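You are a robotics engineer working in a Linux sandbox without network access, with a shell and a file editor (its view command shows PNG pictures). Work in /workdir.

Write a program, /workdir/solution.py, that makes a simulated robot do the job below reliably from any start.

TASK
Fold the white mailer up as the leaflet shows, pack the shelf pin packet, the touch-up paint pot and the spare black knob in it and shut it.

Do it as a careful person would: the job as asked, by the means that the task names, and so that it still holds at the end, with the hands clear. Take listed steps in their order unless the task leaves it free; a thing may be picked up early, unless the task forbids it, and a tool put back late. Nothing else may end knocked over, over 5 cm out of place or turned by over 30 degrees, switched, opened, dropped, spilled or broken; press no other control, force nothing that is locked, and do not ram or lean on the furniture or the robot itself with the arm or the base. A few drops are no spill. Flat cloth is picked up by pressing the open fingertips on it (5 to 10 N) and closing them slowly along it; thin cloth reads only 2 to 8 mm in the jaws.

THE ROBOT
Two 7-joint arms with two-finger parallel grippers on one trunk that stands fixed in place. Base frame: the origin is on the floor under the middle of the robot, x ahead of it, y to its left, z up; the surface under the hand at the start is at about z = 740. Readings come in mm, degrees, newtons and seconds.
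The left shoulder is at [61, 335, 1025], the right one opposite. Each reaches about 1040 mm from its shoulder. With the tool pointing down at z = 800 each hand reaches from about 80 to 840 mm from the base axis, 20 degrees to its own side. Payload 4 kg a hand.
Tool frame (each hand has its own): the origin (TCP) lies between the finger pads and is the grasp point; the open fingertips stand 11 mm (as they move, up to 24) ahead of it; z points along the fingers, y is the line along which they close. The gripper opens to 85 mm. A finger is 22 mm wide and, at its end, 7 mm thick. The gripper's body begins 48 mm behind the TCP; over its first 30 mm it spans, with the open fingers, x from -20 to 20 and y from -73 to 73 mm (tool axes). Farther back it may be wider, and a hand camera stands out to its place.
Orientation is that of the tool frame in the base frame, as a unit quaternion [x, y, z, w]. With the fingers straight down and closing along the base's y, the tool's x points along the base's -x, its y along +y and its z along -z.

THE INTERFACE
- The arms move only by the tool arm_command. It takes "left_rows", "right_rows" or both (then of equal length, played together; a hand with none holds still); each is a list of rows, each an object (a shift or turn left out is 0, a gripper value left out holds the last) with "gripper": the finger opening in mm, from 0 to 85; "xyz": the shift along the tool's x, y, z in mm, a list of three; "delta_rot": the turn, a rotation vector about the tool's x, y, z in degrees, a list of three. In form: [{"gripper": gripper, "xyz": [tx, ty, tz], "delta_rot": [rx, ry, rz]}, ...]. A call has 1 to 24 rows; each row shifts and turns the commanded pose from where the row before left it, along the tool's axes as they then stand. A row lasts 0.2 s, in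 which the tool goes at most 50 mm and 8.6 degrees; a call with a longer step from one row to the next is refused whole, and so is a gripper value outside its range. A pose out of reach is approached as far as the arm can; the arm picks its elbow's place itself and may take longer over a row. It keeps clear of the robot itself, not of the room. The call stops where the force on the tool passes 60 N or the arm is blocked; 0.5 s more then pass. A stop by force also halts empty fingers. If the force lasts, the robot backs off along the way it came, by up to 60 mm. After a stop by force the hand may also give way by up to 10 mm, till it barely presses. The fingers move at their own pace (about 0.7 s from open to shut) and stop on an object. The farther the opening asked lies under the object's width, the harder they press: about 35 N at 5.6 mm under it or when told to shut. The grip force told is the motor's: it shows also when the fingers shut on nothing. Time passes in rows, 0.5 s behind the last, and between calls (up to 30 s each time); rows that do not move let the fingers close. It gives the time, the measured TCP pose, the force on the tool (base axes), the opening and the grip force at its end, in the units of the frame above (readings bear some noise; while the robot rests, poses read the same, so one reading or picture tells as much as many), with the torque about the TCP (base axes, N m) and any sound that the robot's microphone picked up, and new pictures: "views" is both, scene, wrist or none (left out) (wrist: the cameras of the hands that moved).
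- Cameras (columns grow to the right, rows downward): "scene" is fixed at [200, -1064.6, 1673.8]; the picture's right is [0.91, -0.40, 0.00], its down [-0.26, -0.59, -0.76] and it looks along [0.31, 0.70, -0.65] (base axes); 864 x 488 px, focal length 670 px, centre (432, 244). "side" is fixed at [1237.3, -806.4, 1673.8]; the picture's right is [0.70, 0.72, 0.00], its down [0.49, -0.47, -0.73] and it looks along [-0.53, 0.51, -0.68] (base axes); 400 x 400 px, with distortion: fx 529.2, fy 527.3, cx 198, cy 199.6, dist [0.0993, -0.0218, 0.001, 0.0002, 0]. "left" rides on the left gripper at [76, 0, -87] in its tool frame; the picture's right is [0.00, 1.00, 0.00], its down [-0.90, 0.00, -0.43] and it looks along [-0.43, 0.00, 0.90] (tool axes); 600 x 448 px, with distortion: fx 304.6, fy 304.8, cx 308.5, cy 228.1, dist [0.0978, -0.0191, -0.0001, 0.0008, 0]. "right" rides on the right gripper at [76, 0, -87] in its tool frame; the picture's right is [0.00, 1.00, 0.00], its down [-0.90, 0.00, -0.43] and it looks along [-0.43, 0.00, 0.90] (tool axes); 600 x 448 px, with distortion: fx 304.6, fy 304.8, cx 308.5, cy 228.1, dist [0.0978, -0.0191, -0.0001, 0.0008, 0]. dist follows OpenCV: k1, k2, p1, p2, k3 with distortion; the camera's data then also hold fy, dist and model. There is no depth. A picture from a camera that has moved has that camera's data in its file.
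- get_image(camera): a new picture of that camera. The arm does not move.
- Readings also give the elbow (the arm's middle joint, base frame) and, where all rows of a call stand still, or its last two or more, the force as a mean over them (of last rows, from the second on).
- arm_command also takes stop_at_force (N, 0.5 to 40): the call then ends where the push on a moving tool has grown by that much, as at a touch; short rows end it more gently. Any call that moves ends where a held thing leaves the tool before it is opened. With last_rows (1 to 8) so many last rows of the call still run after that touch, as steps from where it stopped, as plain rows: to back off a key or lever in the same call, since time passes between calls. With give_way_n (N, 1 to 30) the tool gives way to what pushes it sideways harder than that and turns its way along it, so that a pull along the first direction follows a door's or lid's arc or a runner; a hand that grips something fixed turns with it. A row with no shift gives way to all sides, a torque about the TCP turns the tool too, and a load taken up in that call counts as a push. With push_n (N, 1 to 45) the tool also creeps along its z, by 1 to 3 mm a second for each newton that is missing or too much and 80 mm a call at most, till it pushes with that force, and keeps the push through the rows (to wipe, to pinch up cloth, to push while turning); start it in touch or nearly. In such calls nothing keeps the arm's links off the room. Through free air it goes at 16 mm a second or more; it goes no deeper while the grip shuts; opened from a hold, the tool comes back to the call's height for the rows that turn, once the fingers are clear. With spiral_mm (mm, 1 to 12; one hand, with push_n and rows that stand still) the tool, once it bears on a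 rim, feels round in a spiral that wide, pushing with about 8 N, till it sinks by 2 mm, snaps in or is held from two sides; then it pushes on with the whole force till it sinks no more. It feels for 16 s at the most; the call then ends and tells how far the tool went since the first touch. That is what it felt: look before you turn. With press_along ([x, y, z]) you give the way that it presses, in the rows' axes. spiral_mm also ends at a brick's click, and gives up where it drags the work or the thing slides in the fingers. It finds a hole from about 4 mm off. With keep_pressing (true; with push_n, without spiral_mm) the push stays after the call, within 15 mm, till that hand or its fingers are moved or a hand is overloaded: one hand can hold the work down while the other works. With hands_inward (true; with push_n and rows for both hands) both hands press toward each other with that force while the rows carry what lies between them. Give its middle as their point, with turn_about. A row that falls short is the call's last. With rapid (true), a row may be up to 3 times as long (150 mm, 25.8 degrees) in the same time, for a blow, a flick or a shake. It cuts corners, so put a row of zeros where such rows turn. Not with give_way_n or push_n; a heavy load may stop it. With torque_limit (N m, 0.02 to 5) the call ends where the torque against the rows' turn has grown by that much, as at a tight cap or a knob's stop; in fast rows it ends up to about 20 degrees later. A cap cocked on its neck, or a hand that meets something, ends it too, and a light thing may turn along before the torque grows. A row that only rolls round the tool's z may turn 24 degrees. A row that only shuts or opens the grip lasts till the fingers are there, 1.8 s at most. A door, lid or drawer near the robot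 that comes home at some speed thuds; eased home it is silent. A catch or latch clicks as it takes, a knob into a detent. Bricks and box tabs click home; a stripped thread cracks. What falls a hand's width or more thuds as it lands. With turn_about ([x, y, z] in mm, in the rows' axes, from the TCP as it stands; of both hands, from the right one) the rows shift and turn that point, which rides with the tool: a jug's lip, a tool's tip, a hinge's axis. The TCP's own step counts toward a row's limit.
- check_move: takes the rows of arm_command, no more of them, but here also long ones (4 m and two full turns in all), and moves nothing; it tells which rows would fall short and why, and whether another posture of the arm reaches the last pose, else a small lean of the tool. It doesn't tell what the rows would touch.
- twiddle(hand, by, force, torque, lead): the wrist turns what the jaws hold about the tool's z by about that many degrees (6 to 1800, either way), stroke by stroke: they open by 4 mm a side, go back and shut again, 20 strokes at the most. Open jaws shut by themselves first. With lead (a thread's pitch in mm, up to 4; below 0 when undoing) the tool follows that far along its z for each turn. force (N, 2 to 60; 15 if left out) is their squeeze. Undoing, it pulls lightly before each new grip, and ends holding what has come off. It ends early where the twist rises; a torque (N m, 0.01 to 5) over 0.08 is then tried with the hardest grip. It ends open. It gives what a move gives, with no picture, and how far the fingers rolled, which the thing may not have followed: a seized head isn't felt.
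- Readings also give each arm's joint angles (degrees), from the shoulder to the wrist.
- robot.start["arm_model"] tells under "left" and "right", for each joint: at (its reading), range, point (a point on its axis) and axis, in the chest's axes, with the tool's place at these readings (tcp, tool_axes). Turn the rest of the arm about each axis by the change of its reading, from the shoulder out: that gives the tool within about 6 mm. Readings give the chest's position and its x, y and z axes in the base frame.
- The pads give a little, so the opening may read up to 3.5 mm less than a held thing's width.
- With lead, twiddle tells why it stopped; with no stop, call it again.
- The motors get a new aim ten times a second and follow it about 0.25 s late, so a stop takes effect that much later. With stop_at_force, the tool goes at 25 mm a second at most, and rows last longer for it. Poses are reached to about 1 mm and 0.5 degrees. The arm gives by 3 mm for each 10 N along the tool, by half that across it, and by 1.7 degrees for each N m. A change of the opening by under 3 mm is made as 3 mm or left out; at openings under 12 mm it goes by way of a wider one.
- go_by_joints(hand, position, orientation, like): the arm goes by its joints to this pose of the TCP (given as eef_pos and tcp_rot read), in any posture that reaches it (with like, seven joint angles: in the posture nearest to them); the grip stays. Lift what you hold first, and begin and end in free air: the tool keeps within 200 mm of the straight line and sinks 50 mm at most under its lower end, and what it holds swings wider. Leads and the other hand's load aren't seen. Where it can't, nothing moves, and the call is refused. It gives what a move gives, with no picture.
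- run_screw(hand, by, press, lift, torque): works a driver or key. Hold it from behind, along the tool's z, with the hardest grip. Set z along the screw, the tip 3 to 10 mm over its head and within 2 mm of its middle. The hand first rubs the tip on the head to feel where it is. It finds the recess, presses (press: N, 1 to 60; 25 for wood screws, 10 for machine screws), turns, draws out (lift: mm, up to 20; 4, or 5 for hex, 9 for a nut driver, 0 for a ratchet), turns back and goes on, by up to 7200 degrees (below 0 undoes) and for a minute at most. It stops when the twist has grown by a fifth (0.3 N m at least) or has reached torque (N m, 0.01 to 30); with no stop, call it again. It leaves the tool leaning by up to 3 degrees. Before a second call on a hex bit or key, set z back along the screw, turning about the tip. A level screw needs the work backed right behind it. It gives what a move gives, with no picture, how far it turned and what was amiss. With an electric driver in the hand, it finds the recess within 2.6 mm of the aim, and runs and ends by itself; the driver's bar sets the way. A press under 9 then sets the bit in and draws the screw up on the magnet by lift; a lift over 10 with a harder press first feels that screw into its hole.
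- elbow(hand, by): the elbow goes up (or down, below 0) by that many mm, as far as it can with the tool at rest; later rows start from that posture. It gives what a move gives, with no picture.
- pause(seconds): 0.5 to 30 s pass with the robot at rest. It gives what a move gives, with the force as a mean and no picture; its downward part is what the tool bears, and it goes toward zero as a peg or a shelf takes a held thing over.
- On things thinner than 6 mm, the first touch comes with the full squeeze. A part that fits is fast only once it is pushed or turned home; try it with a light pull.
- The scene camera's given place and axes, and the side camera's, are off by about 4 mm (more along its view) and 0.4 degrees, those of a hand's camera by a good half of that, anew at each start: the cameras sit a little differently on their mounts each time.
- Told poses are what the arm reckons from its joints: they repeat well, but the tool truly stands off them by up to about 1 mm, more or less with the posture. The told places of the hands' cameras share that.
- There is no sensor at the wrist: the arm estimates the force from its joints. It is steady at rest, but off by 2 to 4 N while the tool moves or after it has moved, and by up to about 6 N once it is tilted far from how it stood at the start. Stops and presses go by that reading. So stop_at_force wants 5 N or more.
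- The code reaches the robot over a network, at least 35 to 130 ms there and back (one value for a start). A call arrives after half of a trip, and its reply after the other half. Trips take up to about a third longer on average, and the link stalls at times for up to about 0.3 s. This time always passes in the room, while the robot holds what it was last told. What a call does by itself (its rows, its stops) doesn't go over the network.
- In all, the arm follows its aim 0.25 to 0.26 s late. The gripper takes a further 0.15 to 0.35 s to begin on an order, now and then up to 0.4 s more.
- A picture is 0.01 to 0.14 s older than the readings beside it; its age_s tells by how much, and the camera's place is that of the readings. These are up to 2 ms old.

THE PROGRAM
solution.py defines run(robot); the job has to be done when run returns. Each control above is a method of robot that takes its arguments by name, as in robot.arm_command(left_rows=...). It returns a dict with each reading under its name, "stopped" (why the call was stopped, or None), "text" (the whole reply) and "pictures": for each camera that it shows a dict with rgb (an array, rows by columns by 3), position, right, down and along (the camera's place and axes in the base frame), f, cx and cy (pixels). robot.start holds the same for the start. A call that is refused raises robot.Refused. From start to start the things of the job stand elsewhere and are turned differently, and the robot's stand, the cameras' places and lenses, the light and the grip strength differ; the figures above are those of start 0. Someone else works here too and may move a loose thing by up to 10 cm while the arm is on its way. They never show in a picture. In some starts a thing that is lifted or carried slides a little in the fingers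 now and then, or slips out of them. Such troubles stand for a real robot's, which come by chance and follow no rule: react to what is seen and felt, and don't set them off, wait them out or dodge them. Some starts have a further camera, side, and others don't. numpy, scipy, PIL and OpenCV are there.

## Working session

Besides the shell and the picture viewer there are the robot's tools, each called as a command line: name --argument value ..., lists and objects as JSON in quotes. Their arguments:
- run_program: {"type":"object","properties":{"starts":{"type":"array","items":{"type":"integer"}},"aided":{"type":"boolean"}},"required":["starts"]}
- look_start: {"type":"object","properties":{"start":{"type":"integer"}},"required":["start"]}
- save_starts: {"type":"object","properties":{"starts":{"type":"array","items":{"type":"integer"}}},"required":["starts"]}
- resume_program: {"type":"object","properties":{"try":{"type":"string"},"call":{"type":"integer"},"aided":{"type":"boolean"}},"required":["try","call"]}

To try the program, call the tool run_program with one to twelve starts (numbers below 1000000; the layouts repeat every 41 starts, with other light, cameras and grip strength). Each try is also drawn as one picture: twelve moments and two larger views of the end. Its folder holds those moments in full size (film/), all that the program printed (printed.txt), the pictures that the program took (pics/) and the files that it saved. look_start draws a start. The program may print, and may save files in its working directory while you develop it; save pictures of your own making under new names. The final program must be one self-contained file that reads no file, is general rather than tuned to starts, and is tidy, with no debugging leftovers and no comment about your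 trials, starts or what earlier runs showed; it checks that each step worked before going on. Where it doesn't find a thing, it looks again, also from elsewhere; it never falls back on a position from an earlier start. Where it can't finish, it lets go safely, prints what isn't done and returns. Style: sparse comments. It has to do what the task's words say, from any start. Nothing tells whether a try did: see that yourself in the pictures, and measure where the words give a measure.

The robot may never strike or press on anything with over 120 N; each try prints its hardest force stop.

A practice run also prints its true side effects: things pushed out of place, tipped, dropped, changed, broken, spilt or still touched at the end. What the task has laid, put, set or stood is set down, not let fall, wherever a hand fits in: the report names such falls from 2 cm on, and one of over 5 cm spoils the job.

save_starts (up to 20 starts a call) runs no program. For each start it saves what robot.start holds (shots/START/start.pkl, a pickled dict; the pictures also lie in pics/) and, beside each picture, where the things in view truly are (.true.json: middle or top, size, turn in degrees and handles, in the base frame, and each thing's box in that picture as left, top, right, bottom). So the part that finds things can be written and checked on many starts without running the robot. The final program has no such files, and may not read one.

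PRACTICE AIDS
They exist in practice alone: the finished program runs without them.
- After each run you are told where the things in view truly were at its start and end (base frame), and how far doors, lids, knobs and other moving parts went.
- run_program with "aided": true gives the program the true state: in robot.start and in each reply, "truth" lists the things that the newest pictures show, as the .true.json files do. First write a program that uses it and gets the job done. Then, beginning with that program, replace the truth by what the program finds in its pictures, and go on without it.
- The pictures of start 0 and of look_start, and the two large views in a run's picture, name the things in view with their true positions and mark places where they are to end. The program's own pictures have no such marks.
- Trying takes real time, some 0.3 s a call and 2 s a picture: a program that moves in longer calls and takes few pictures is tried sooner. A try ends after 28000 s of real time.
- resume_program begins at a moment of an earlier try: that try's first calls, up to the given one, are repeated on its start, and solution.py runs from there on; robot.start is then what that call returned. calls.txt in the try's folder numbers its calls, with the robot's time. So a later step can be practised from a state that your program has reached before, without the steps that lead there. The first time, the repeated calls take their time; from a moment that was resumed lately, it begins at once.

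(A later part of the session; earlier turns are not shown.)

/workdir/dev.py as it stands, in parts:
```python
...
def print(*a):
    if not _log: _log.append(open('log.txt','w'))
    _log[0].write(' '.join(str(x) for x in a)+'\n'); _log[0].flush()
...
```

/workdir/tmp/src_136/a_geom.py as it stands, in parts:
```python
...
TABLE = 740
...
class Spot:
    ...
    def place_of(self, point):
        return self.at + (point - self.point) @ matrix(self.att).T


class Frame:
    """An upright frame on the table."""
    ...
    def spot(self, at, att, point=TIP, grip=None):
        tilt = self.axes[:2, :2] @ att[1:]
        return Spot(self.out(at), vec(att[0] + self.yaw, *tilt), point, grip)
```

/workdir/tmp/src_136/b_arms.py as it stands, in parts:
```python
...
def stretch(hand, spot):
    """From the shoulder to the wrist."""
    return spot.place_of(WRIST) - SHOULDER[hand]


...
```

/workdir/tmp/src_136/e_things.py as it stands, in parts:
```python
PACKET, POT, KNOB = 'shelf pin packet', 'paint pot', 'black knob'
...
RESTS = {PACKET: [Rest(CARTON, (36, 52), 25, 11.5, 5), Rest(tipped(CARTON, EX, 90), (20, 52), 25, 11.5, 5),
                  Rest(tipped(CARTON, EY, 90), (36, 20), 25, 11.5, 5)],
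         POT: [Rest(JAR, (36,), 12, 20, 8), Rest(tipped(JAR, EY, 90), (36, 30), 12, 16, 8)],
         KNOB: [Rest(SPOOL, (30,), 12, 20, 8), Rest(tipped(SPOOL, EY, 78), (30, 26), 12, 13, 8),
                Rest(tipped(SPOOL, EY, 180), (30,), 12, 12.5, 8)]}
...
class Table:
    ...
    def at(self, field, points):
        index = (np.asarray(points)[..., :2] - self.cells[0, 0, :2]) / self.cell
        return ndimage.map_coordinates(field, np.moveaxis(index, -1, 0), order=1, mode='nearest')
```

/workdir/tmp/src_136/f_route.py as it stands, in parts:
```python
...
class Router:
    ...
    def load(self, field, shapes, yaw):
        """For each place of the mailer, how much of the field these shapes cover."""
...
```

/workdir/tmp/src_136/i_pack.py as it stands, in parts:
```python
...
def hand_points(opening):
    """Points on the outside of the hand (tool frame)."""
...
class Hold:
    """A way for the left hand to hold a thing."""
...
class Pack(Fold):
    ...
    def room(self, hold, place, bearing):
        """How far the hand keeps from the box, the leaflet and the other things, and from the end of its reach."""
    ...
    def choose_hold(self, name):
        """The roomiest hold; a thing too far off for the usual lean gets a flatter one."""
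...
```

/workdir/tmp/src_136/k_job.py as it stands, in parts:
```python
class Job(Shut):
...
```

```bash
cd /workdir && grep -nE '^\s*#|  # ' solution.py; echo ---; grep -nE 'import |open\(|print\(|truth|pickle|\.save|imwrite|sleep' solution.py; echo ---; grep -nE '"""' solution.py | cut -c1-170
```

```text
231:                # Card that was only being pushed counted as held: go on, with the other hand's press restored.
297:            # The cloth's hem and checks would pass for card.
462:        # An upright outer face is lit by the table, and takes on its colour.
597:# The ways a thing can lie, the usual one first: its convex parts, its widths across and along (one if it is round),
598:# and for holding it the hand's lean, the height of the hold and its depth on the pads.
812:# Two rounds of looks over the table: the hand, where it looks, and its camera's bearing.
969:        # A panel that is pressed while it lies on the cloth takes the cloth along.
972:            # The card slips under the fingers, so they go farther than it has to.
978:            # Leaning back adds reach, but close to the robot it would straighten the wrist.
1072:        # The card would slip off the finger if let go, so the holder slides to the base in touch with it.
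1094:        # Two fingertips on the flat side wall keep the mailer from turning, clear of the lid's way.
1220:            # Card that has slid in the fingers meets the table early.
1240:            # The tabs ride up over the base, so the fingers rise with them as they close.
1246:                # The inner finger keeps the tabs over their slots and strokes them down.
1252:        # Turned across the wall, the fingertips cannot miss its inner half or get astride it.
1331:# Places in the box that the hand can reach between the lid's wings.
---
2:import math
3:import re
4:from collections import namedtuple
5:from contextlib import suppress
6:from functools import partial
8:import cv2
9:import numpy as np
10:from scipy import ndimage, optimize
11:from scipy.spatial.transform import Rotation
1650:                print(f'While trying to {what}: {trouble}')
1668:        print('The mailer is folded, packed and shut.')
1670:        print(f'Stopped: {trouble}. Not done:', ', '.join(step[0] for step in steps))
---
1:"""Folds a flat roll-end mailer with two hands, packs three things in it and shuts it, by the hand cameras alone."""
55:    """Hand attitude: the bearing of its camera, and a lean of its body toward a bearing."""
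85:    """A point of the hand (tool frame) at a place, with an attitude and an opening."""
99:    """An upright frame on the table."""
124:    """How far the lowest corner of the shut fingertips lies under their middle."""
130:    """How far the fingertips stand ahead of the TCP."""
135:    """From the shoulder to the wrist."""
140:    """A spot in free air, drawn toward the shoulder as far as the arm needs."""
147:    """The same attitude with its roll inside the range of that wrist."""
153:    """Turns spots into rows and keeps track of what each hand was told."""
182:        """Passing near a straight wrist or an upright shoulder can leave the arm wound half round."""
213:        """ways: spots by hand. Returns True where a touch that was asked for ended the move."""
262:        """After a press by force the aim lies at an unknown depth, so the hands rise and are read anew."""
275:    """A wrist picture, with its colours scaled so that the table is always the same brown."""
290:        """white is 1 on card and 0 on the table, in shade too. card is 1 for yes, -1 for no and 0 for unknown."""
305:        """Where each pixel's ray meets the plane of the table."""
354:        """The pixels that these convex solids hide."""
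361:        """For each point, how far along its normal the white falls most steeply, and by how much."""
379:    """Each panel of the flat mailer: its parent, a point of its crease, the way it points from there, its outline."""
407:    """Points along an outline, clear of its corners, with the outline's direction at each."""
438:    """The side of each panel that is turned to the camera. Only that is white; the cut edges are brown."""
452:    """Points of the card that bound its picture: by panel, with their pixels and outward normals."""
472:    """Fits the outline to edges in the views. Returns the frame, the folds and the share of the outline met."""
521:    """The frame near a place where the low parts of the mailer match the views best."""
548:    """The folds with these panels at the angle that matches the views best; where that cannot be seen, unchanged."""
557:    """The mailer's frame near the one given, its folds, and the share of its outline that the views bear out."""
615:    """From -1 to 1: yellow for the packet; colourless, or darker than any shadow, for the other two."""
626:    """Slides the shape to where it covers most of its colour. Returns the thing and how well it fits, up to 1."""
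653:    """A thing that has fallen may lie another way up than is likely."""
660:    """The frames of those of the named things that the views show on the table."""
685:    """Distance maps of the table top: inward from its rim, and outward from cloth and from what stands on it."""
743:    """Finds ways for the mailer over the table that keep it off the things, the leaflet and the cloth."""
755:        """For each place of the mailer, how much of the field these shapes cover."""
764:        """How far arms would be cramped or stretched, each with its wrist at a point of the mailer's frame."""
773:        """xs and ys: least, best and most. zones: patches the hands need, with weights for things and cloth."""
784:        """How much better the best place is than the present one."""
818:    """What is known of the table, and the moves that find it out."""
830:        """A move that should meet no more than the spring of the card."""
842:        """Each hand goes to its spot over the top of everything; an arm that winds up on the way starts afresh."""
863:        """The arms rise and take the elbow-up posture from which each step starts."""
886:        """A picture of the target from this far off it, at the bearing that neither cramps nor stretches the arm."""
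904:        """Finds the flat mailer and the things, and trues the hand cameras on the mailer's outline."""
920:        """Updates the mailer's place and its doubtful folds. Returns whether the views bear them out."""
932:        """A picture of the mailer from over this point of it."""
937:        """Finds the mailer anew, from other sides too where one look is not enough. Returns the view from over it."""
953:    """The folds, in the mailer's frame: X to its right, Y toward the lid."""
967:        """Fingertip spots that drag the mailer by two of its points through as many of the frames as they can."""
990:        """Two fingertips drag the flat mailer. They press near panel corners, where it turns most easily."""
1006:        """Drags the flat mailer till its lid points to the right and its front edge is free."""
1017:        """The lowest corner of the fingertips at this height."""
1021:        """Lowers a fingertip from just over the card till it presses about this hard."""
1035:        """One finger lifts the edge by friction, the other steps under it. The camera faces the lid."""
1055:        """The fingertip's upper edge on the outer face of the front (-1) or back (1) wall."""
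1065:        """Creases are bent well past upright and held there, as the card springs back."""
1084:        """The lid serves as a lever at first; the last of the crease needs a push close to it."""
1111:        """Hand astride the front wall, leaning to its own side; roll raises the other side of the mailer."""
1138:        """Takes the wall anew, out of the other hand's way. Turning the mailer at this lean would flip the wrist."""
1149:        """Fingertip on the outer face of an ear or wing folded by angle about its upright hinge."""
1172:        """Leaning back, the lid lifts its ear into the side wall's way; leaning forward, it puts its wing there."""
1188:        """An ear that stands out, even a little, pins the side wall down."""
1199:        """Raises the side wall and rolls its inner half over the ears."""
1233:        """Squeezes the doubled wall till its tabs click into their slots, and presses its top flat."""
1265:        """The hold fixes the mailer's place but for a shift along the wall, and a look gives that."""
1277:        """The other hand takes the front wall and slides this side into the open; this one sees to its ears."""
1314:        """Hand astride the upright lid and its tuck flap, leaning to its own side."""
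1337:    """Points on the outside of the hand (tool frame)."""
1346:    """A way for the left hand to hold a thing."""
1361:        """Turns the box by its lid till its front faces the things."""
1380:        """Returns where the floor of the box has changed since it was last looked at."""
1393:        """Looks where the thing was last seen, then farther round."""
1406:        """How far the hand keeps from the box, the leaflet and the other things, and from the end of its reach."""
1419:        """The roomiest hold; a thing too far off for the usual lean gets a flatter one."""
1436:        """Brings the open hand over the thing, and follows it if it has been moved."""
1468:        """Carries the load at this height to a place, lowers it and lets go."""
1477:        """Stands the load at the table's left end, where there is most room."""
1508:    """Y and Z of a point on the tuck flap, at these folds of lid and flap."""
1515:        """The open right hand pushes the box square and within the left hand's reach, and stays against its back."""
1539:        """One finger steers the flap behind the front wall while the other presses the lid down."""
1575:        """Puts back what is carried, lets go of the card and takes both hands away."""
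1628:        """What is to be done, the action, and its check."""
```

```bash
cd /workdir && ls runs/137_start1037/pics/*.png | tail -16 | tr '\n' ' '; echo; tail -62 runs/137_start1037/calls.txt | cut -c1-120 | tr '\n' ';'; echo; ./M -c 4 -s 0.65 $(ls runs/137_start1037/pics/*.png | tail -12)
```

```text
runs/137_start1037/pics/513_left.png runs/137_start1037/pics/525_left.png runs/137_start1037/pics/528_left.png runs/137_start1037/pics/531_left.png runs/137_start1037/pics/534_left.png runs/137_start1037/pics/545_left.png runs/137_start1037/pics/548_left.png runs/137_start1037/pics/552_left.png runs/137_start1037/pics/555_left.png runs/137_start1037/pics/566_left.png runs/137_start1037/pics/569_left.png runs/137_start1037/pics/572_left.png runs/137_start1037/pics/575_left.png runs/137_start1037/pics/587_left.png runs/137_start1037/pics/590_left.png runs/137_start1037/pics/593_left.png 
477 1208.9 s get_image;478 1211.6 s arm_command;479 1212.7 s pause;480 1212.8 s get_image;481 1218.6 s arm_command;482 1220.7 s arm_command;483 1226.0 s go_by_joints;484 1231.2 s arm_command;485 1232.5 s arm_command;486 1234.7 s arm_command;487 1235.9 s arm_command;488 1240.9 s go_by_joints;489 1244.8 s arm_command;490 1245.8 s pause;491 1246.0 s get_image;492 1250.8 s arm_command;493 1251.9 s pause;494 1252.0 s get_image;495 1254.8 s arm_command;496 1256.0 s pause;497 1256.1 s get_image;498 1258.7 s arm_command;499 1259.8 s pause;500 1259.9 s get_image;501 1265.7 s arm_command;502 1267.7 s arm_command;503 1273.1 s go_by_joints;504 1279.0 s arm_command;505 1280.2 s arm_command;506 1283.3 s arm_command;507 1284.7 s arm_command;508 1289.7 s go_by_joints;509 1294.1 s arm_command;510 1295.2 s pause;511 1295.3 s get_image;512 1300.2 s arm_command;513 1301.3 s pause;514 1301.3 s get_image;515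 1304.8 s arm_command;516 1305.9 s pause;517 1306.0 s get_image;518 1308.6 s arm_command;519 1309.7 s pause;520 1309.9 s get_image;521 1316.3 s arm_command;522 1319.1 s arm_command;523 1324.4 s go_by_joints;524 1330.3 s arm_command;525 1331.5 s arm_command;526 1334.5 s arm_command;527 1335.7 s arm_command;528 1340.8 s go_by_joints;529 1345.1 s arm_command;530 1346.2 s pause;531 1346.3 s get_image;532 1351.2 s arm_command;533 1352.3 s pause;534 1352.5 s get_image;535 1355.9 s arm_command;536 1357.0 s pause;537 1357.1 s get_image;538 1359.5 s go_by_joints;
12 (1560, 873)
```

View /workdir/tmp/m.png

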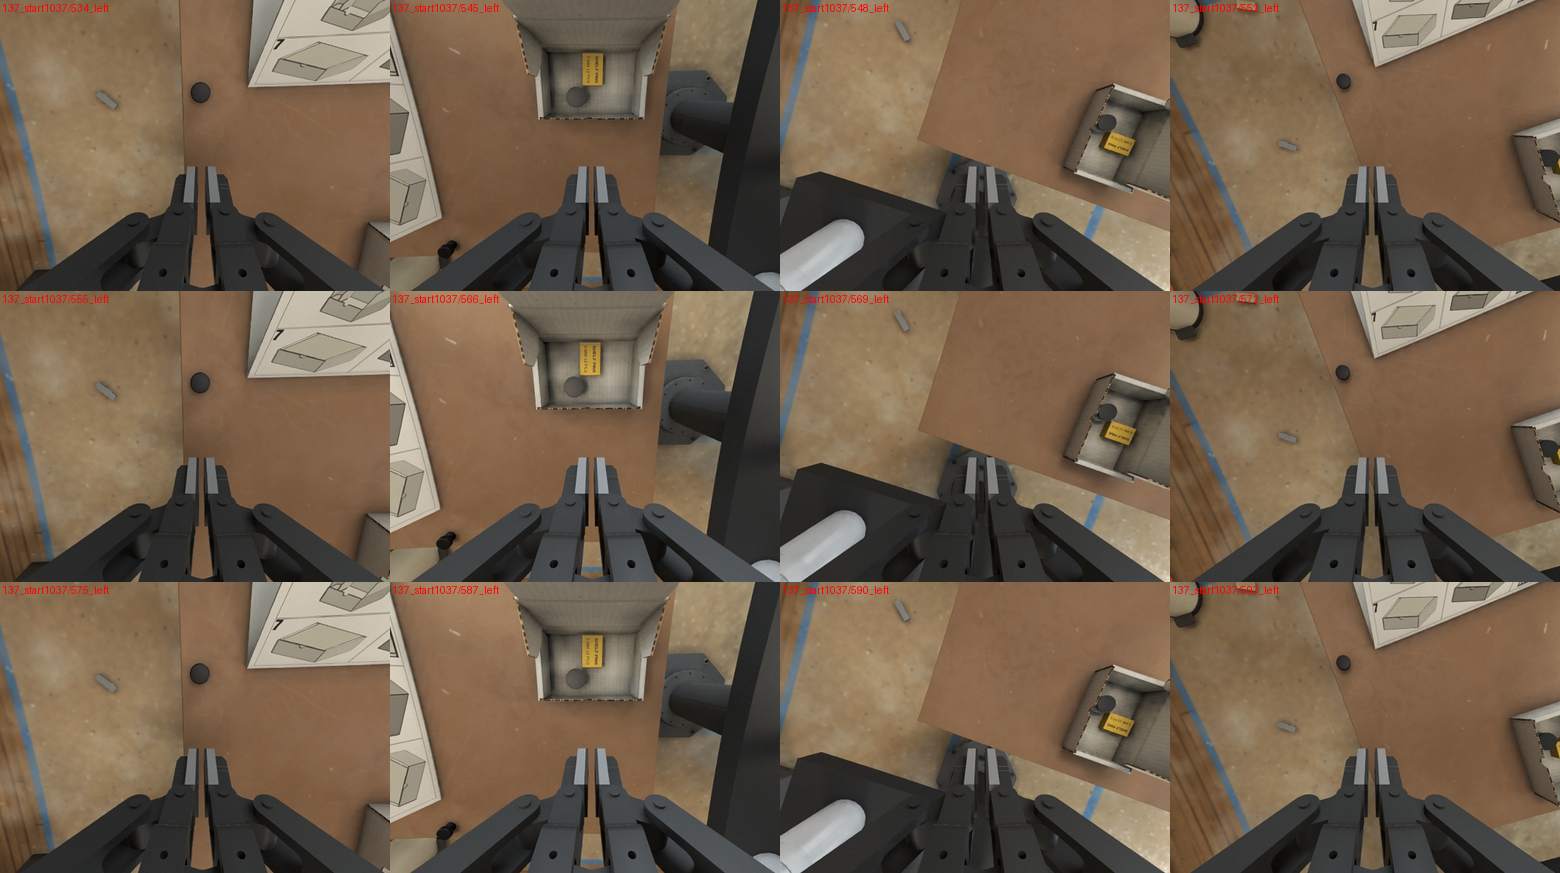

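```bash
cd /workdir && cat src/a_geom.py src/b_*.py | sed -n 12,275p
```

```text
HANDS = ('left', 'right')
EX, EY, UP = np.eye(3)
TABLE = 740


class Failed(Exception):
    pass


class OutOfReach(Failed):
    pass


def vec(*a):
    return np.array(a, float)


def sind(a):
    return np.sin(np.radians(a))


def cosd(a):
    return np.cos(np.radians(a))


def wrap(a):
    return (a + 180) % 360 - 180


def turn(axis, degrees):
    return Rotation.from_rotvec(np.radians(degrees) * np.asarray(axis, float)).as_matrix()


def heading(a):
    return vec(cosd(a), sind(a), 0)


def bearing_of(way):
    return math.degrees(math.atan2(way[1], way[0]))


def aim(camera, toward=0, lean=0):
    """Hand attitude: the bearing of its camera, and a lean of its body toward a bearing."""
    return vec(camera, -lean * sind(toward), lean * cosd(toward))


def matrix(att):
    upright = np.column_stack([heading(att[0]), heading(att[0] - 90), -UP])
    return turn([att[1], att[2], 0], 1) @ upright


def attitude(R):
    axis = np.cross(UP, -R[:, 2])
    size = np.linalg.norm(axis)
    tilt = axis / max(size, 1e-9) * math.degrees(math.atan2(size, -R[2, 2]))
    x = turn(tilt, -1) @ R[:, 0]
    return vec(bearing_of(x), tilt[0], tilt[1])


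def turned(att, *turns):
    R = matrix(att)
    for axis, degrees in turns:
        R = turn(axis, degrees) @ R
    return attitude(R)


TCP = vec(0, 0, 0)
TIP = vec(0, 0, 24)
WRIST = vec(0, 0, -310)


class Spot:
    """A point of the hand (tool frame) at a place, with an attitude and an opening."""

    def __init__(self, at, att, point=TIP, grip=None):
        self.at, self.att = np.asarray(at, float), np.asarray(att, float)
        self.point, self.grip = np.asarray(point, float), grip

    def moved(self, by, grip=None):
        return Spot(self.at + by, self.att, self.point, self.grip if grip is None else grip)

    def place_of(self, point):
        return self.at + (point - self.point) @ matrix(self.att).T


class Frame:
    """An upright frame on the table."""

    def __init__(self, x, y, z, yaw):
        self.origin, self.yaw = vec(x, y, z), yaw
        self.axes = turn(UP, yaw)

    def out(self, p):
        return np.asarray(p, float) @ self.axes.T + self.origin

    def into(self, p):
        return (np.asarray(p, float) - self.origin) @ self.axes

    def spot(self, at, att, point=TIP, grip=None):
        tilt = self.axes[:2, :2] @ att[1:]
        return Spot(self.out(at), vec(att[0] + self.yaw, *tilt), point, grip)


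SIDE = {'left': 1, 'right': -1}
OTHER = {'left': 'right', 'right': 'left'}
SHOULDER = {hand: vec(61, 335 * side, 1025) for hand, side in SIDE.items()}
REACH = 700
SHUT = 4


def sole(att):
    """How far the lowest corner of the shut fingertips lies under their middle."""
    R = matrix(att)
    return 11 * abs(R[2, 0]) + 9.5 * abs(R[2, 1])


def fingertip(opening):
    """How far the fingertips stand ahead of the TCP."""
    return math.sqrt(57.5 ** 2 - (opening / 2 - 5.7) ** 2) - 33


def stretch(hand, spot):
    """From the shoulder to the wrist."""
    return spot.place_of(WRIST) - SHOULDER[hand]


def reachable(hand, spot):
    """A spot in free air, drawn toward the shoulder as far as the arm needs."""
    arm = stretch(hand, spot)
    excess = 1 - math.sqrt(max(REACH ** 2 - arm[2] ** 2, 0)) / max(np.hypot(*arm[:2]), 1)
    return spot.moved(-max(excess, 0) * vec(*arm[:2], 0))


def unwound(hand, att):
    """The same attitude with its roll inside the range of that wrist."""
    least = 135 * SIDE[hand]
    return vec((att[0] - least) % 360 + least, att[1], att[2])


class Arms:
    """Turns spots into rows and keeps track of what each hand was told."""

    def __init__(self, robot):
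        self.robot, self.now, self.clicks = robot, robot.start, 0
        self.pos, self.att = {}, {}
        for hand in HANDS:
            self.adopt(hand)

    def measured(self, hand):
        return np.array(self.now[hand + '_eef_pos']), Rotation.from_quat(self.now[hand + '_tcp_rot']).as_matrix()

    def adopt(self, hand):
        self.pos[hand], R = self.measured(hand)
        self.att[hand] = unwound(hand, attitude(R))

    def told(self, hand, point=TIP):
        return self.pos[hand] + matrix(self.att[hand]) @ point

    def where(self, hand, point=TIP):
        p, R = self.measured(hand)
        return p + R @ point

    def force(self, hand):
        return np.array(self.now[hand + '_force'])

    def width(self, hand):
        return self.now[hand + '_gripper_width']

    def twisted(self, hand):
        """Passing near a straight wrist or an upright shoulder can leave the arm wound half round."""
        return max(abs(angle) for angle in self.now[hand + '_joint angles'][0:5:2]) > 115

    def shifted(self, hand, by, grip=None):
        return Spot(self.pos[hand] + by, self.att[hand], TCP, grip)

    def path(self, hand, spots, step, swing):
        p, att, poses = self.pos[hand], self.att[hand], []
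        for s in spots:
            a0, a1, p0 = att, unwound(hand, s.att), p + matrix(att) @ s.point
            angle = abs(a1[0] - a0[0]) + np.linalg.norm(a1[1:] - a0[1:])
            way = np.linalg.norm(s.at - p0) + np.radians(angle) * np.linalg.norm(s.point)
            n = max(1, math.ceil(way / step - 1e-6), math.ceil(angle / swing - 1e-6))
            for t in np.arange(1, n + 1) / n:
                att = a0 + t * (a1 - a0)
                p = p0 + t * (s.at - p0) - matrix(att) @ s.point
                poses.append((p, att, s.grip))
        return poses

    def rows(self, hand, poses):
        p, R, rows = self.pos[hand], matrix(self.att[hand]), []
        for q, att, grip in poses:
            Q = matrix(att)
            rows.append({'xyz': (R.T @ (q - p)).tolist(),
                         'delta_rot': np.degrees(Rotation.from_matrix(R.T @ Q).as_rotvec()).tolist()})
            if grip is not None:
                rows[-1]['gripper'] = float(grip)
            p, R = q, Q
        return rows

    def move(self, ways, step=40, swing=8, carrying=False, **options):
        """ways: spots by hand. Returns True where a touch that was asked for ended the move."""
        paths = {h: self.path(h, spots, step, swing) for h, spots in ways.items()}
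        for _ in range(30):
            if not any(paths.values()):
                return False
            n = min(24, max(map(len, paths.values())))
            parts = {h: (p + p[-1:] * n)[:n] for h, p in paths.items() if p}
            before = {h: (self.pos[h], self.att[h], None) for h in HANDS}
            self.note(self.robot.arm_command(**{h + '_rows': self.rows(h, p) for h, p in parts.items()}, **options))
            text = self.now['text']
            if self.now['stopped']:
                for h in HANDS:
                    self.adopt(h)
                row = re.search(r'stopped in row (\d+).*left the tool', text)
                if not row and 'stop_at_force' in options:
                    return True
                if not row or carrying:
                    raise Failed(self.now['stopped'])
                # Card that was only being pushed counted as held: go on, with the other hand's press restored.
                for h in HANDS:
                    rest = paths[h][min(int(row[1]), len(paths[h])) - 1:] if paths.get(h) else [before[h]]
                    paths[h] = self.rejoin(h, rest)
                continue
            for h, part in parts.items():
                self.pos[h], self.att[h] = part[-1][:2]
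                paths[h] = paths[h][n:]
                if f'{h} hand out of reach' in text:
                    self.adopt(h)
                    if np.linalg.norm(self.pos[h] - part[-1][0]) > 15:
                        raise OutOfReach(f'out of reach of the {h} hand')
                    paths[h] = paths[h] and self.rejoin(h, paths[h])
        raise Failed('a move did not end')

    def rejoin(self, hand, poses):
        p, att, grip = poses[0]
        return self.path(hand, [Spot(p, att, TCP, grip)], 6, 4) + poses[1:]

    def note(self, reply):
        self.now = reply
        self.clicks += sum(sounds.count('click') for sounds in re.findall(r'heard: (.*)', reply['text']))

    def wait(self, seconds):
        self.note(self.robot.pause(seconds=seconds))

    def press(self, hand, force):
        self.note(self.robot.arm_command(**{hand + '_rows': [{'xyz': [0, 0, 0]}] * 8}, push_n=force))
        self.back_off(hand)

    def back_off(self, *hands):
        """After a press by force the aim lies at an unknown depth, so the hands rise and are read anew."""
        self.move({hand: [self.shifted(hand, 36 * UP)] for hand in hands}, step=6)
        for hand in hands:
            self.adopt(hand)
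```

```bash
cd /workdir && ls src; sed -n '/^class Scene\|^class .*:/,$p' src/g_*.py | sed -n 1,100p; cat src/k_job.py
```

```text
a_geom.py
b_arms.py
c_view.py
d_mailer.py
e_things.py
f_route.py
g_bench.py
h_fold.py
i_pack.py
j_shut.py
k_job.py
l_run.py
class Bench:
    """What is known of the table, and the moves that find it out."""

    def __init__(self, robot):
        self.robot, self.arms = robot, Arms(robot)
        self.error = {hand: np.zeros(6) for hand in HANDS}
        self.box, self.table, self.things, self.packed = None, None, {}, set()
        self.folds, self.tabs = dict.fromkeys(PANELS, 0), {1: 0, -1: 0}

    def go(self, hand, *spots, **options):
        return self.arms.move({hand: list(spots)}, **options)

    def ease(self, hand, *spots, step=5, swing=8, force=22):
        """A move that should meet no more than the spring of the card."""
        if self.go(hand, *spots, step=step, swing=swing, stop_at_force=force):
            raise Failed('the card is caught')

    def lift(self, hand, by=50):
        self.go(hand, self.arms.shifted(hand, UP * 15), step=5)
        self.go(hand, reachable(hand, self.arms.shifted(hand, UP * by)))

    def mailer(self):
        return slabs(self.box, self.folds)

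    def travel(self, ways, again=True):
        """Each hand goes to its spot over the top of everything; an arm that winds up on the way starts afresh."""
        self.settle(*filter(self.arms.twisted, ways))
        clear = max([TABLE + 50] + [slab[:, 2].max() for slab in self.mailer()]) + 45 if self.box else TABLE + 280
        routes = {}
        for hand, spot in ways.items():
            start, end = self.arms.told(hand), spot.place_of(TIP)
            over = [Spot([*start[:2], max(start[2], clear)], self.arms.att[hand]),
                    Spot([*end[:2], max(end[2], clear)], spot.att, grip=spot.grip)]
            routes[hand] = [reachable(hand, s) for s in over] + [spot]
        try:
            self.arms.move(routes)
            awry = list(filter(self.arms.twisted, ways))
        except OutOfReach:
            if not again:
                raise
            awry = list(ways)
        if awry and again:
            self.settle(*awry)
            self.travel(ways, False)

    def settle(self, *hands):
        """The arms rise and take the elbow-up posture from which each step starts."""
        hands = [hand for hand in hands if np.linalg.norm(self.arms.pos[hand] - PARK[hand]) > 5]
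        rise = {hand: TABLE + 320 - self.arms.pos[hand][2] for hand in hands}
        with suppress(OutOfReach):
            self.arms.move({hand: [reachable(hand, self.arms.shifted(hand, UP * rise[hand]))]
                            for hand in hands if rise[hand] > 20})
        waiting = sorted(hands, reverse=True) * 2
        while waiting:
            hand = waiting.pop(0)
            try:
                self.arms.note(self.robot.go_by_joints(hand=hand, position=PARK[hand].tolist(),
                                                       orientation=[1, 0, 0, 0], like=POSTURE))
                waiting = [h for h in waiting if h != hand]
            except self.robot.Refused:
                with suppress(OutOfReach):
                    self.go(hand, Spot(PARK[hand], self.arms.att[hand], TCP))
            self.arms.adopt(hand)

    def view(self, hand):
        self.arms.wait(0.5)
        return View(hand, self.robot.get_image(camera=hand)['pictures'][hand], self.arms, self.error, self.table)

    def look(self, hand, target, eye, bearings=range(0, 360, 30)):
        """A picture of the target from this far off it, at the bearing that neither cramps nor stretches the arm."""
        def pose(bearing):
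            sight = matrix(aim(bearing)) @ vec(-sind(10), 0, cosd(10))
            axis = np.cross(eye, sight) / np.linalg.norm(eye)
            return Spot(target + eye, turned(aim(bearing), (axis, math.degrees(1))), CAMERA, SHUT)

        spot = min(map(pose, bearings), key=lambda s: abs(np.hypot(*stretch(hand, s)[:2]) - 490))
        self.travel({hand: reachable(hand, spot)})
        return self.view(hand)

    def look_round(self, looks):
        views = []
        for hand, x, y, bearing in looks:
            self.settle(OTHER[hand])
            views.append(self.look(hand, vec(x, y, TABLE), 450 * UP - 80 * heading(bearing), [bearing]))
        return views

    def survey(self):
        """Finds the flat mailer and the things, and trues the hand cameras on the mailer's outline."""
        views = []
        for looks in ROUNDS:
            views += self.look_round(looks)
            box = search_mailer(views, {}, vec(560, -150, TABLE), 300, range(0, 360, 4))
            box, _, share = fit_mailer(views, box, {}, calibrate=True)
            if share > 0.7:
                self.box = box
                self.table = Table(views, self.mailer())
                self.things = find_things(views, list(RESTS), self.mailer(), self.table)
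                if len(self.things) == len(RESTS):
                    return
        if not self.box:


class Job(Shut):
    def __init__(self, robot):
        super().__init__(robot)
        self.troubles = Failed, robot.Refused

    def retreat(self):
        """Puts back what is carried, lets go of the card and takes both hands away."""
        for hand in HANDS:
            self.arms.adopt(hand)
        if self.load and self.arms.width('left') > 15 and self.arms.now['left_gripper_force'] > 8:
            _, place, bearing = self.load
            with suppress(*self.troubles):
                self.lift('left', 30)
                self.set_down(place, bearing, 76)
        self.load = None
        for hand in HANDS:
            if self.arms.told(hand)[2] < TABLE + 240:
                with suppress(*self.troubles):
                    self.go(hand, self.arms.shifted(hand, 0, min(self.arms.width(hand) + 14, 85)))
                    back = self.arms.shifted(hand, -90 * matrix(self.arms.att[hand])[:, 2])
                    self.go(hand, reachable(hand, back), step=15)

    def stands(self, hand, panel, least, **where):
        self.inspect(hand, [panel], **where)
        return self.folds[panel] >= least

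    def ears_are_in(self, hand):
        self.inspect(hand, *[[ear] for ear in EARS[hand]])
        return min(self.folds[ear] for ear in EARS[hand]) >= 50

    def is_locked(self, hand):
        side = SIDE[hand]
        wall = [(part, side) for part in SIDE_WALL]
        self.inspect(hand, wall)
        angle = self.folds[wall[0]]
        self.folds.update(dict.fromkeys(wall, 90 if angle > 72 else 52 if angle > 22 else 0))
        if angle <= 72:
            self.tabs[side] = 0
        return self.tabs[side] >= 2

    def is_turned(self):
        self.look_inside()
        return abs(wrap(self.box.yaw - 180)) < 15

    def is_packed(self, name):
        changed = self.look_inside()
        if changed.sum() > 0.45 * math.pi * RADIUS[name] ** 2:
            self.taken = self.taken | changed
            self.packed.add(name)
        return name in self.packed

    def is_shut(self):
        look = partial(self.stands, 'right', 'lid', 86, also=[(0, 150, 330)])
        if look():
            return True
        self.folds['tuck'] = min(self.folds['tuck'], 48)
        return look()

    def steps(self):
        """What is to be done, the action, and its check."""
        yield 'make room for the mailer', self.make_room, lambda: not self.in_the_way()
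        yield ('raise the front wall', self.front_wall,
               partial(self.stands, 'right', 'front', 68, y=70, also=[(0, -60, 400)]))
        yield 'raise the back wall', self.back_wall, partial(self.stands, 'left', 'back', 75)
        for hand in ('right', 'left'):
            yield f'fold the ears on the {hand}', partial(self.ears, hand), partial(self.ears_are_in, hand)
        for hand in ('right', 'left'):
            yield f'lock the side wall on the {hand}', partial(self.side_wall, hand), partial(self.is_locked, hand)
        for hand in ('left', 'right'):
            yield (f'fold the lid wing on the {hand}', partial(self.wing, hand),
                   partial(self.stands, hand, ('wing', SIDE[hand]), 75))
        yield 'turn the box', self.turn_box, self.is_turned
        for name in RESTS:
            yield f'pack the {name}', partial(self.stow, name), partial(self.is_packed, name)
        yield 'shut the lid', self.shut, self.is_shut

    def achieve(self, what, action, check):
        for _ in range(5):
            try:
                action()
            except self.troubles as trouble:
                print(f'While trying to {what}: {trouble}')
                self.retreat()
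            self.settle(*HANDS)
            if check():
                return
            self.things.update(find_things(self.look_round(ROUNDS[1][:2]), self.outside(), self.mailer(), self.table))
        raise Failed(f'five tries to {what} did not hold')
```

```bash
cd /workdir && grep -n "RESTS" -A14 src/d_*.py | sed -n 1,40p; cat D; cat dev.py | head -120; ls runs/137_start1037
```

```text
#!/bin/sh
cd /workdir; printf '%s\n' "import sys; sys.path.insert(0,'/workdir'); import dev" "def run(robot):" "    ${1:-dev.AIDED=1; dev.watch(); dev.drive(robot)}" > solution.py
import glob,pickle
for f in sorted(glob.glob('/workdir/src/[a-z]_*.py')): exec(compile(open(f).read(),f,'exec'),globals())
np.set_printoptions(suppress=True,linewidth=200,precision=1)
_log=[]
def print(*a):
    if not _log: _log.append(open('log.txt','w'))
    _log[0].write(' '.join(str(x) for x in a)+'\n'); _log[0].flush()
SKIP=('time:','left_','right_','chest ','left joints','right joints','stops so far','truth')
import traceback
def caller(): return '/'.join([f.name for f in traceback.extract_stack() if '/src/' in f.filename and f.name not in('go','move','note','<lambda>')][-2:])
class Spy:
    def __init__(s,r): s._r=r; s.start=r.start; s.Refused=r.Refused; s.n=0; s.T={}
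    def __getattr__(s,k):
        f=getattr(s._r,k)
        def g(*a,**kw):
            r=f(*a,**kw); s.n+=1
            if k=='get_image':
                t=r.get('truth'); t=t['things'] if isinstance(t,dict) else t
                for x in t or []: s.T[x['name']]=x
            elif k!='check_move':
                ex=[l[:130].replace('the held thing left the tool; the commanded pose is now the measured one','left tool').replace(' hand out of reach, approached as far as the arm can',' REACH') for l in r['text'].split('\n') if l and not l.startswith(SKIP)]
                if ex and not (kw.get('stop_at_force') and r['stopped']) and (VERBOSE or not(len(ex)==1 and 'left tool' in ex[0])): print('   note #%d'%s.n,caller(),ex)
            return r
        return g
SHORT={'right':'R','left':'L','front':'f','back':'b','ear':'e','outer':'o','inner':'i','wall':'w','top':'t','lid':'lid','wing':'wing','tuck':'tuck','flap':''}
_seen={}
def state(T):
    new={n:t['now'] for n,t in sorted(T.items()) if 'now' in t and abs(t['now']-_seen.get(n,0))>2.5}; _seen.update(new)
    return ' '.join(f"{''.join(SHORT[w] for w in n.split()[2:])}={v:.0f}" for n,v in new.items())
def truth(robot,cams=('scene','side'),tag=''):
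    for c in cams:
        try: robot.get_image(camera=c)
        except robot.Refused: continue
    m=robot.T.get('white mailer',{}); print('#%d'%robot.n,tag,'box',m.get('centre'),m.get('yaw'),m.get('tilt') or '',state(robot.T))
def show(A,B,tag='',point=TIP,j=False):
    print('   ',tag,*[f"{h[0]} {B.into(A.where(h,point))} F{A.force(h)@B.axes} w{A.width(h):.0f}"+(f" j{np.round(A.now[h+'_joint angles']).astype(int)}" if j else '') for h in HANDS])
_move=Arms.move
def _m(self,ways,*a,**k):
    r=_move(self,ways,*a,**k)
    for h in ways:
        e=self.where(h)-self.told(h); F=np.linalg.norm(self.force(h))
        if np.linalg.norm(e)>6.5 and F<5 and 'back_off' not in caller() or F>38: print('   lag #%d'%self.robot.n,caller(),h,e,round(F),np.round(self.now[h+'_joint angles']).astype(int))
    return r
Arms.move=_m
_fit=fit_mailer; LAST={}
def fit_mailer(*a,**k):
    r=_fit(*a,**k); LAST['share']=r[2]; return r
def nm(k): return k if isinstance(k,str) else k[0][0]+''.join('-+'[int(v>0)] for v in k[1:])
def dump(self):
    pickle.dump({k:v for k,v in self.__dict__.items() if k not in('robot','arms','troubles')},open('state_%03d.pkl'%self.robot.n,'wb'))
def restore(J,f): J.__dict__.update(pickle.load(open(f,'rb')))
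def report(self,tag,panels=()):
    m=self.robot.T.get('white mailer'); B=self.box
    print('#%d'%self.robot.n,tag,f"{B.origin[0]:.0f},{B.origin[1]:.0f},{wrap(B.yaw):.0f} q{LAST['share']:.2f}",*[f'{nm(k)}={self.folds[k]:.0f}' for k in panels],
          *(['| err',vec(*(B.origin[:2]-m['centre'][:2]),wrap(B.yaw-m['yaw'])),state(self.robot.T)] if m else []))
    dump(self)
_read=Bench.read_mailer
def _r(self,views,panels=(),*a,**k):
    if AIDED: self.robot.get_image(camera='scene')
    keep(self,views,panels)
    r=_read(self,views,panels,*a,**k); report(self,caller().split('/')[0]+('' if r else ' NOT FOUND'),[p[0] for p in panels]); return r
Bench.read_mailer=_r; AIDED=0
_li=Pack.look_inside
def _l(self):
    r=_li(self); print('    changed',r.sum()); return r
Pack.look_inside=_l
_sv=Bench.survey
def _s(self):
    _sv(self); report(self,'survey near %d'%self.table.near); print('   ',{n:f.origin[:2].round() for n,f in self.things.items()})
Bench.survey=_s
TN={'front':'front wall','back':'back wall','lid':'lid','tuck':'tuck flap'}
for _s,_n in((1,'right'),(-1,'left')):
    TN.update({('outer',_s):_n+' outer wall',('top',_s):_n+' wall top',('inner',_s):_n+' inner wall',('wing',_s):_n+' lid wing',('ear',_s,-1):_n+' front ear',('ear',_s,1):_n+' back ear'})
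def true_folds(T): return {k:T['white mailer '+n]['now'] for k,n in TN.items() if 'white mailer '+n in T}
def oracle():
    def _o(self,views,panels=(),*a,**k):
        R=self.robot; R.get_image(camera='scene'); T=R.T; m=T['white mailer']
        keep(self,views,panels)
        self.box=Frame(*m['centre'][:2],TABLE,m['yaw']); self.folds.update({k:v for k,v in true_folds(T).items() if k in sum(panels,[]) or k=='back'})
        print('#%d'%R.n,caller().split('/')[0],m['centre'][:2],m['yaw'],state(T)); dump(self)
        return True
    Bench.read_mailer=_o
def keep(self,views,panels):
    import copy
    V=[copy.copy(v) for v in views]
    for v in V: v.rgb=v.rgb.astype(np.float16); v.white=v.card=v.plain=None
    pickle.dump(dict(views=V,box=self.box,folds=dict(self.folds),panels=panels,T=dict(self.robot.T),table=self.table,things=self.things,packed=self.packed),open('read_%03d.pkl'%self.robot.n,'wb'))
def drive(robot,first=0,state=None,last=99,tries=None):
    robot=Spy(robot); J=Job(robot); JOB.append(J)
    try:
        if state: restore(J,'/workdir/runs/'+state+'.pkl'); robot.n=int(state[-3:])
        else: J.settle(*HANDS); J.survey()
        for k,(what,action,check) in enumerate(J.steps()):
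            if first<=k<=last:
                if tries==1:
                    action(); J.settle(*HANDS)
                    if not check(): print('CHECK FAILED',k,what); return
                else: J.achieve(what,action,check)
        J.settle(*HANDS); print('DONE',robot.n)
        if AIDED:
            truth(robot,tag='end'); T=robot.T; m=T['white mailer']; B=Frame(*m['centre'][:2],TABLE,m['yaw'])
            print('END',*[f'{nm(k)}={v:.0f}' for k,v in true_folds(T).items() if abs(v-90)>4.5 and k!='tuck'])
    except Exception: print(traceback.format_exc()[-600:])
def trace(*names,tol=1.0):
    m0=Arms.move; last={}
    def _t(self,ways,*a,**k):
        r=m0(self,ways,*a,**k); R=self.robot
        R.get_image(camera='scene'); f=true_folds(R.T)
        if any(abs(f[n]-last.get(n,1e9))>tol for n in names if n in f):
            last.update(f); fr=[x for x in traceback.extract_stack() if '/src/' in x.filename and x.name not in('go','move','<lambda>')][-1]
            print('   T#%d'%R.n,fr.name,fr.lineno,'t%.0f'%self.now['time'],state(R.T),*[f'{h[0]}{np.linalg.norm(self.force(h)):.0f}N' for h in HANDS])
        return r
    Arms.move=_t
def stepwise(fn_name,keys=('lid','tuck'),cams=('scene','side')):
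    g0=Bench.go
    def _g(self,hand,*spots,**o):
        if fn_name not in [f.name for f in traceback.extract_stack()]: return g0(self,hand,*spots,**o)
        ln=[f for f in traceback.extract_stack() if f.name==fn_name][-1].lineno
        for s in spots:
            r=g0(self,hand,s,**o); R=self.robot
calls.txt
film
film.png
pics
printed.txt
solution.py
```

```bash
cd /workdir && ls -d runs/*_start12 runs/*_start53 runs/*_start94 runs/*_start135 runs/*_start176 runs/*_start217 runs/*_start258 runs/*_start299 runs/*_start340 runs/*_start381 runs/*_start422 runs/*_start463 runs/*_start504 2>/dev/null | while read d; do echo $d $(ls $d | grep state_ | tail -1); done; sed -n 1,22p src/e_things.py; sed -n 1,60p src/f_route.py; sed -n 1,10p src/g_bench.py; cat R
```

```text
runs/068_start12 state_146.pkl
runs/073_start12 state_045.pkl
runs/077_start12 state_412.pkl
runs/106_start12 state_429.pkl
runs/117_start217 state_431.pkl


PACKET, POT, KNOB = 'shelf pin packet', 'paint pot', 'black knob'


def rings(*levels):
    return np.array([radius * heading(a) + z * UP for radius, z in levels for a in range(0, 360, 20)])


def tipped(parts, axis, angle):
    parts = [part @ turn(axis, angle).T for part in parts]
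    low, high = np.vstack(parts).min(0), np.vstack(parts).max(0)
    return [part - vec(*(low + high)[:2] / 2, low[2]) for part in parts]


CARTON = [np.array([(x, y, z) for x in (-26, 26) for y in (-18, 18) for z in (0, 20)], float)]
JAR = [rings((17, 0), (18, 30))]
SPOOL = [rings((10.5, 0), (10.5, 2), (5, 5)), rings((5, 5), (5, 13)), rings((5, 12), (15, 16), (15, 25))]
# The ways a thing can lie, the usual one first: its convex parts, its widths across and along (one if it is round),
# and for holding it the hand's lean, the height of the hold and its depth on the pads.
Rest = namedtuple('Rest', 'parts widths lean height depth')
RESTS = {PACKET: [Rest(CARTON, (36, 52), 25, 11.5, 5), Rest(tipped(CARTON, EX, 90), (20, 52), 25, 11.5, 5),


def patch(x0, x1, y0, y1):
    return np.array([(x, y, 0) for x in (x0, x1) for y in (y0, y1)], float)


class Router:
    """Finds ways for the mailer over the table that keep it off the things, the leaflet and the cloth."""

    def __init__(self, table, things, folds):
        self.table = table
        self.solid = np.clip(20 - table.standing, 0, 30)
        for name, frame in things.items():
            self.solid += np.clip(RADIUS[name] + 16 - np.linalg.norm(table.cells - frame.origin, axis=2), 0, None)
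        self.cloth = np.clip(10 - table.cloth, 0, None) * 0.06
        self.void = np.clip(25 - table.inside, 0, 40) * 0.3
        self.shape = [slab for slab in slabs(Frame(0, 0, 0, 0), folds) if slab[:, 2].min() < 35]

    def load(self, field, shapes, yaw):
        """For each place of the mailer, how much of the field these shapes cover."""
        half = 90
        kernel = np.zeros((2 * half + 1,) * 2, np.float32)
        for corners in shapes:
            cells = (corners @ turn(UP, yaw).T)[:, 1::-1] / self.table.cell + half
            cv2.fillConvexPoly(kernel, cv2.convexHull(np.round(cells).astype(np.int32)), 1)
        return cv2.filter2D(field.astype(np.float32), -1, kernel, borderType=cv2.BORDER_REPLICATE)

    def strain(self, yaw, wrists):
        """How far arms would be cramped or stretched, each with its wrist at a point of the mailer's frame."""
        lengths = [np.linalg.norm(self.table.cells + turn(UP, yaw) @ wrist - SHOULDER[hand], axis=2)
                   for hand, wrist in wrists]
        return 4 * sum((length - np.clip(length, 295, REACH + 15)) ** 2 for length in lengths)

    def passing(self, yaw):
        return self.load(self.solid + self.cloth, self.shape, yaw) + self.load(self.void, [PANELS['base'][3]], yaw)

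    def ending(self, yaw, xs, ys, zones, wrists=()):
        """xs and ys: least, best and most. zones: patches the hands need, with weights for things and cloth."""
        cells = self.table.cells
        arm = np.linalg.norm((cells + 85 * EY - SHOULDER['left'])[..., :2], axis=2)
        cost = 2 * self.passing(yaw) + self.strain(yaw, wrists) + 0.5 * np.clip(arm - (REACH - 20), 0, None) ** 2
        for values, (least, best, most) in zip(np.moveaxis(cells, -1, 0), (xs, ys)):
            cost += 0.002 * (values - best) ** 2 + 0.5 * (values - np.clip(values, least, most)) ** 2
        for zone, solid, cloth in zones:
            cost += self.load(solid * self.solid + cloth * np.clip(8 - self.table.cloth, 0, 20), [zone], yaw)
        return cost

    def gain(self, start, yaw, wishes):
        """How much better the best place is than the present one."""
        return self.table.at(self.ending(start.yaw, *wishes), start.origin[None])[0] - self.ending(yaw, *wishes).min()

    def way(self, start, yaw, wishes, wrists=()):
        swing, best = wrap(yaw - start.yaw), (np.inf, None)
        stride = 0.015 * (np.arange(-8, 9) * self.table.cell) ** 2
        ending = self.ending(yaw, *wishes)
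        for swing in [swing] + [swing - 360 * np.sign(swing)] * bool(abs(swing) > 110):
            yaws = start.yaw + swing * np.r_[[0] * 4, np.linspace(0, 1, math.ceil(abs(swing) / 10) + 1), [1] * 4]
            ahead = [ending]
            for a in yaws[-2::-1]:
                least = ndimage.grey_erosion(ahead[0], structure=-stride[:, None])


PARK = {'left': vec(510, 400, 1080), 'right': vec(510, -520, 1080)}
POSTURE = [-19, 16, -45, 86, 11, 82, -26]
# Two rounds of looks over the table: the hand, where it looks, and its camera's bearing.
ROUNDS = ([('right', 650, -330, -15), ('right', 560, -200, 85), ('left', 560, -40, -100), ('left', 680, 40, 0)],
          [('left', 480, 150, 20), ('left', 760, 170, -20), ('right', 480, -250, 30), ('right', 760, -150, 20)])


class Bench:
#!/bin/sh
cd /workdir; PYTHONPATH=/workdir:$PYTHONPATH exec python "$@"
```

```bash
cd /workdir && sed -n 22,30p src/e_things.py; cat > tmp/reach1.py <<'E'
import dev, pickle
from dev import *
from builtins import print
class R: 
    Refused=Exception
J=Job.__new__(Job)
J.__dict__.update(pickle.load(open('runs/117_start217/state_431.pkl','rb')))
J.box=Frame(474,-137,TABLE,180)
J.packed={PACKET,POT}
print('table near',J.table.near,'left',J.table.left)
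f=Frame(794,220,TABLE,0); f.rest=RESTS[KNOB][0]
J.things={KNOB:f}
hold,b=J.choose_hold(KNOB)
print(hold.lean,b)
for lean in (f.rest.lean,38,50,60):
  h=Hold(KNOB,f.rest,f.rest.widths[0],lean)
  print('lean',lean)
  for bb in range(0,360,15):
    s=h.spot(f.origin,bb)
    pts=s.place_of(hand_points(h.opening))
    print('  ',bb,'room %.0f'%J.room(h,f.origin,bb),'arm %.0f'%np.linalg.norm(stretch('left',s)),'arm70 %.0f'%np.linalg.norm(stretch('left',h.spot(f.origin,bb,70))),'stand %.0f'%J.table.at(J.table.standing,pts).min(), 'low %.0f'%(pts[:,2].min()-TABLE)) if np.linalg.norm(stretch('left',s))<760 else 0
E
./R tmp/reach1.py
```

```text
RESTS = {PACKET: [Rest(CARTON, (36, 52), 25, 11.5, 5), Rest(tipped(CARTON, EX, 90), (20, 52), 25, 11.5, 5),
                  Rest(tipped(CARTON, EY, 90), (36, 20), 25, 11.5, 5)],
         POT: [Rest(JAR, (36,), 12, 20, 8), Rest(tipped(JAR, EY, 90), (36, 30), 12, 16, 8)],
         KNOB: [Rest(SPOOL, (30,), 12, 20, 8), Rest(tipped(SPOOL, EY, 78), (30, 26), 12, 13, 8),
                Rest(tipped(SPOOL, EY, 180), (30,), 12, 12.5, 8)]}
RADIUS = {PACKET: 30, POT: 18, KNOB: 15}


class Thing(Frame):Traceback (most recent call last):
  File "/workdir/tmp/reach1.py", line 10, in <module>
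    print('table near',J.table.near,'left',J.table.left)
                                           ^^^^^^^^^^^^
AttributeError: 'Table' object has no attribute 'left'
```

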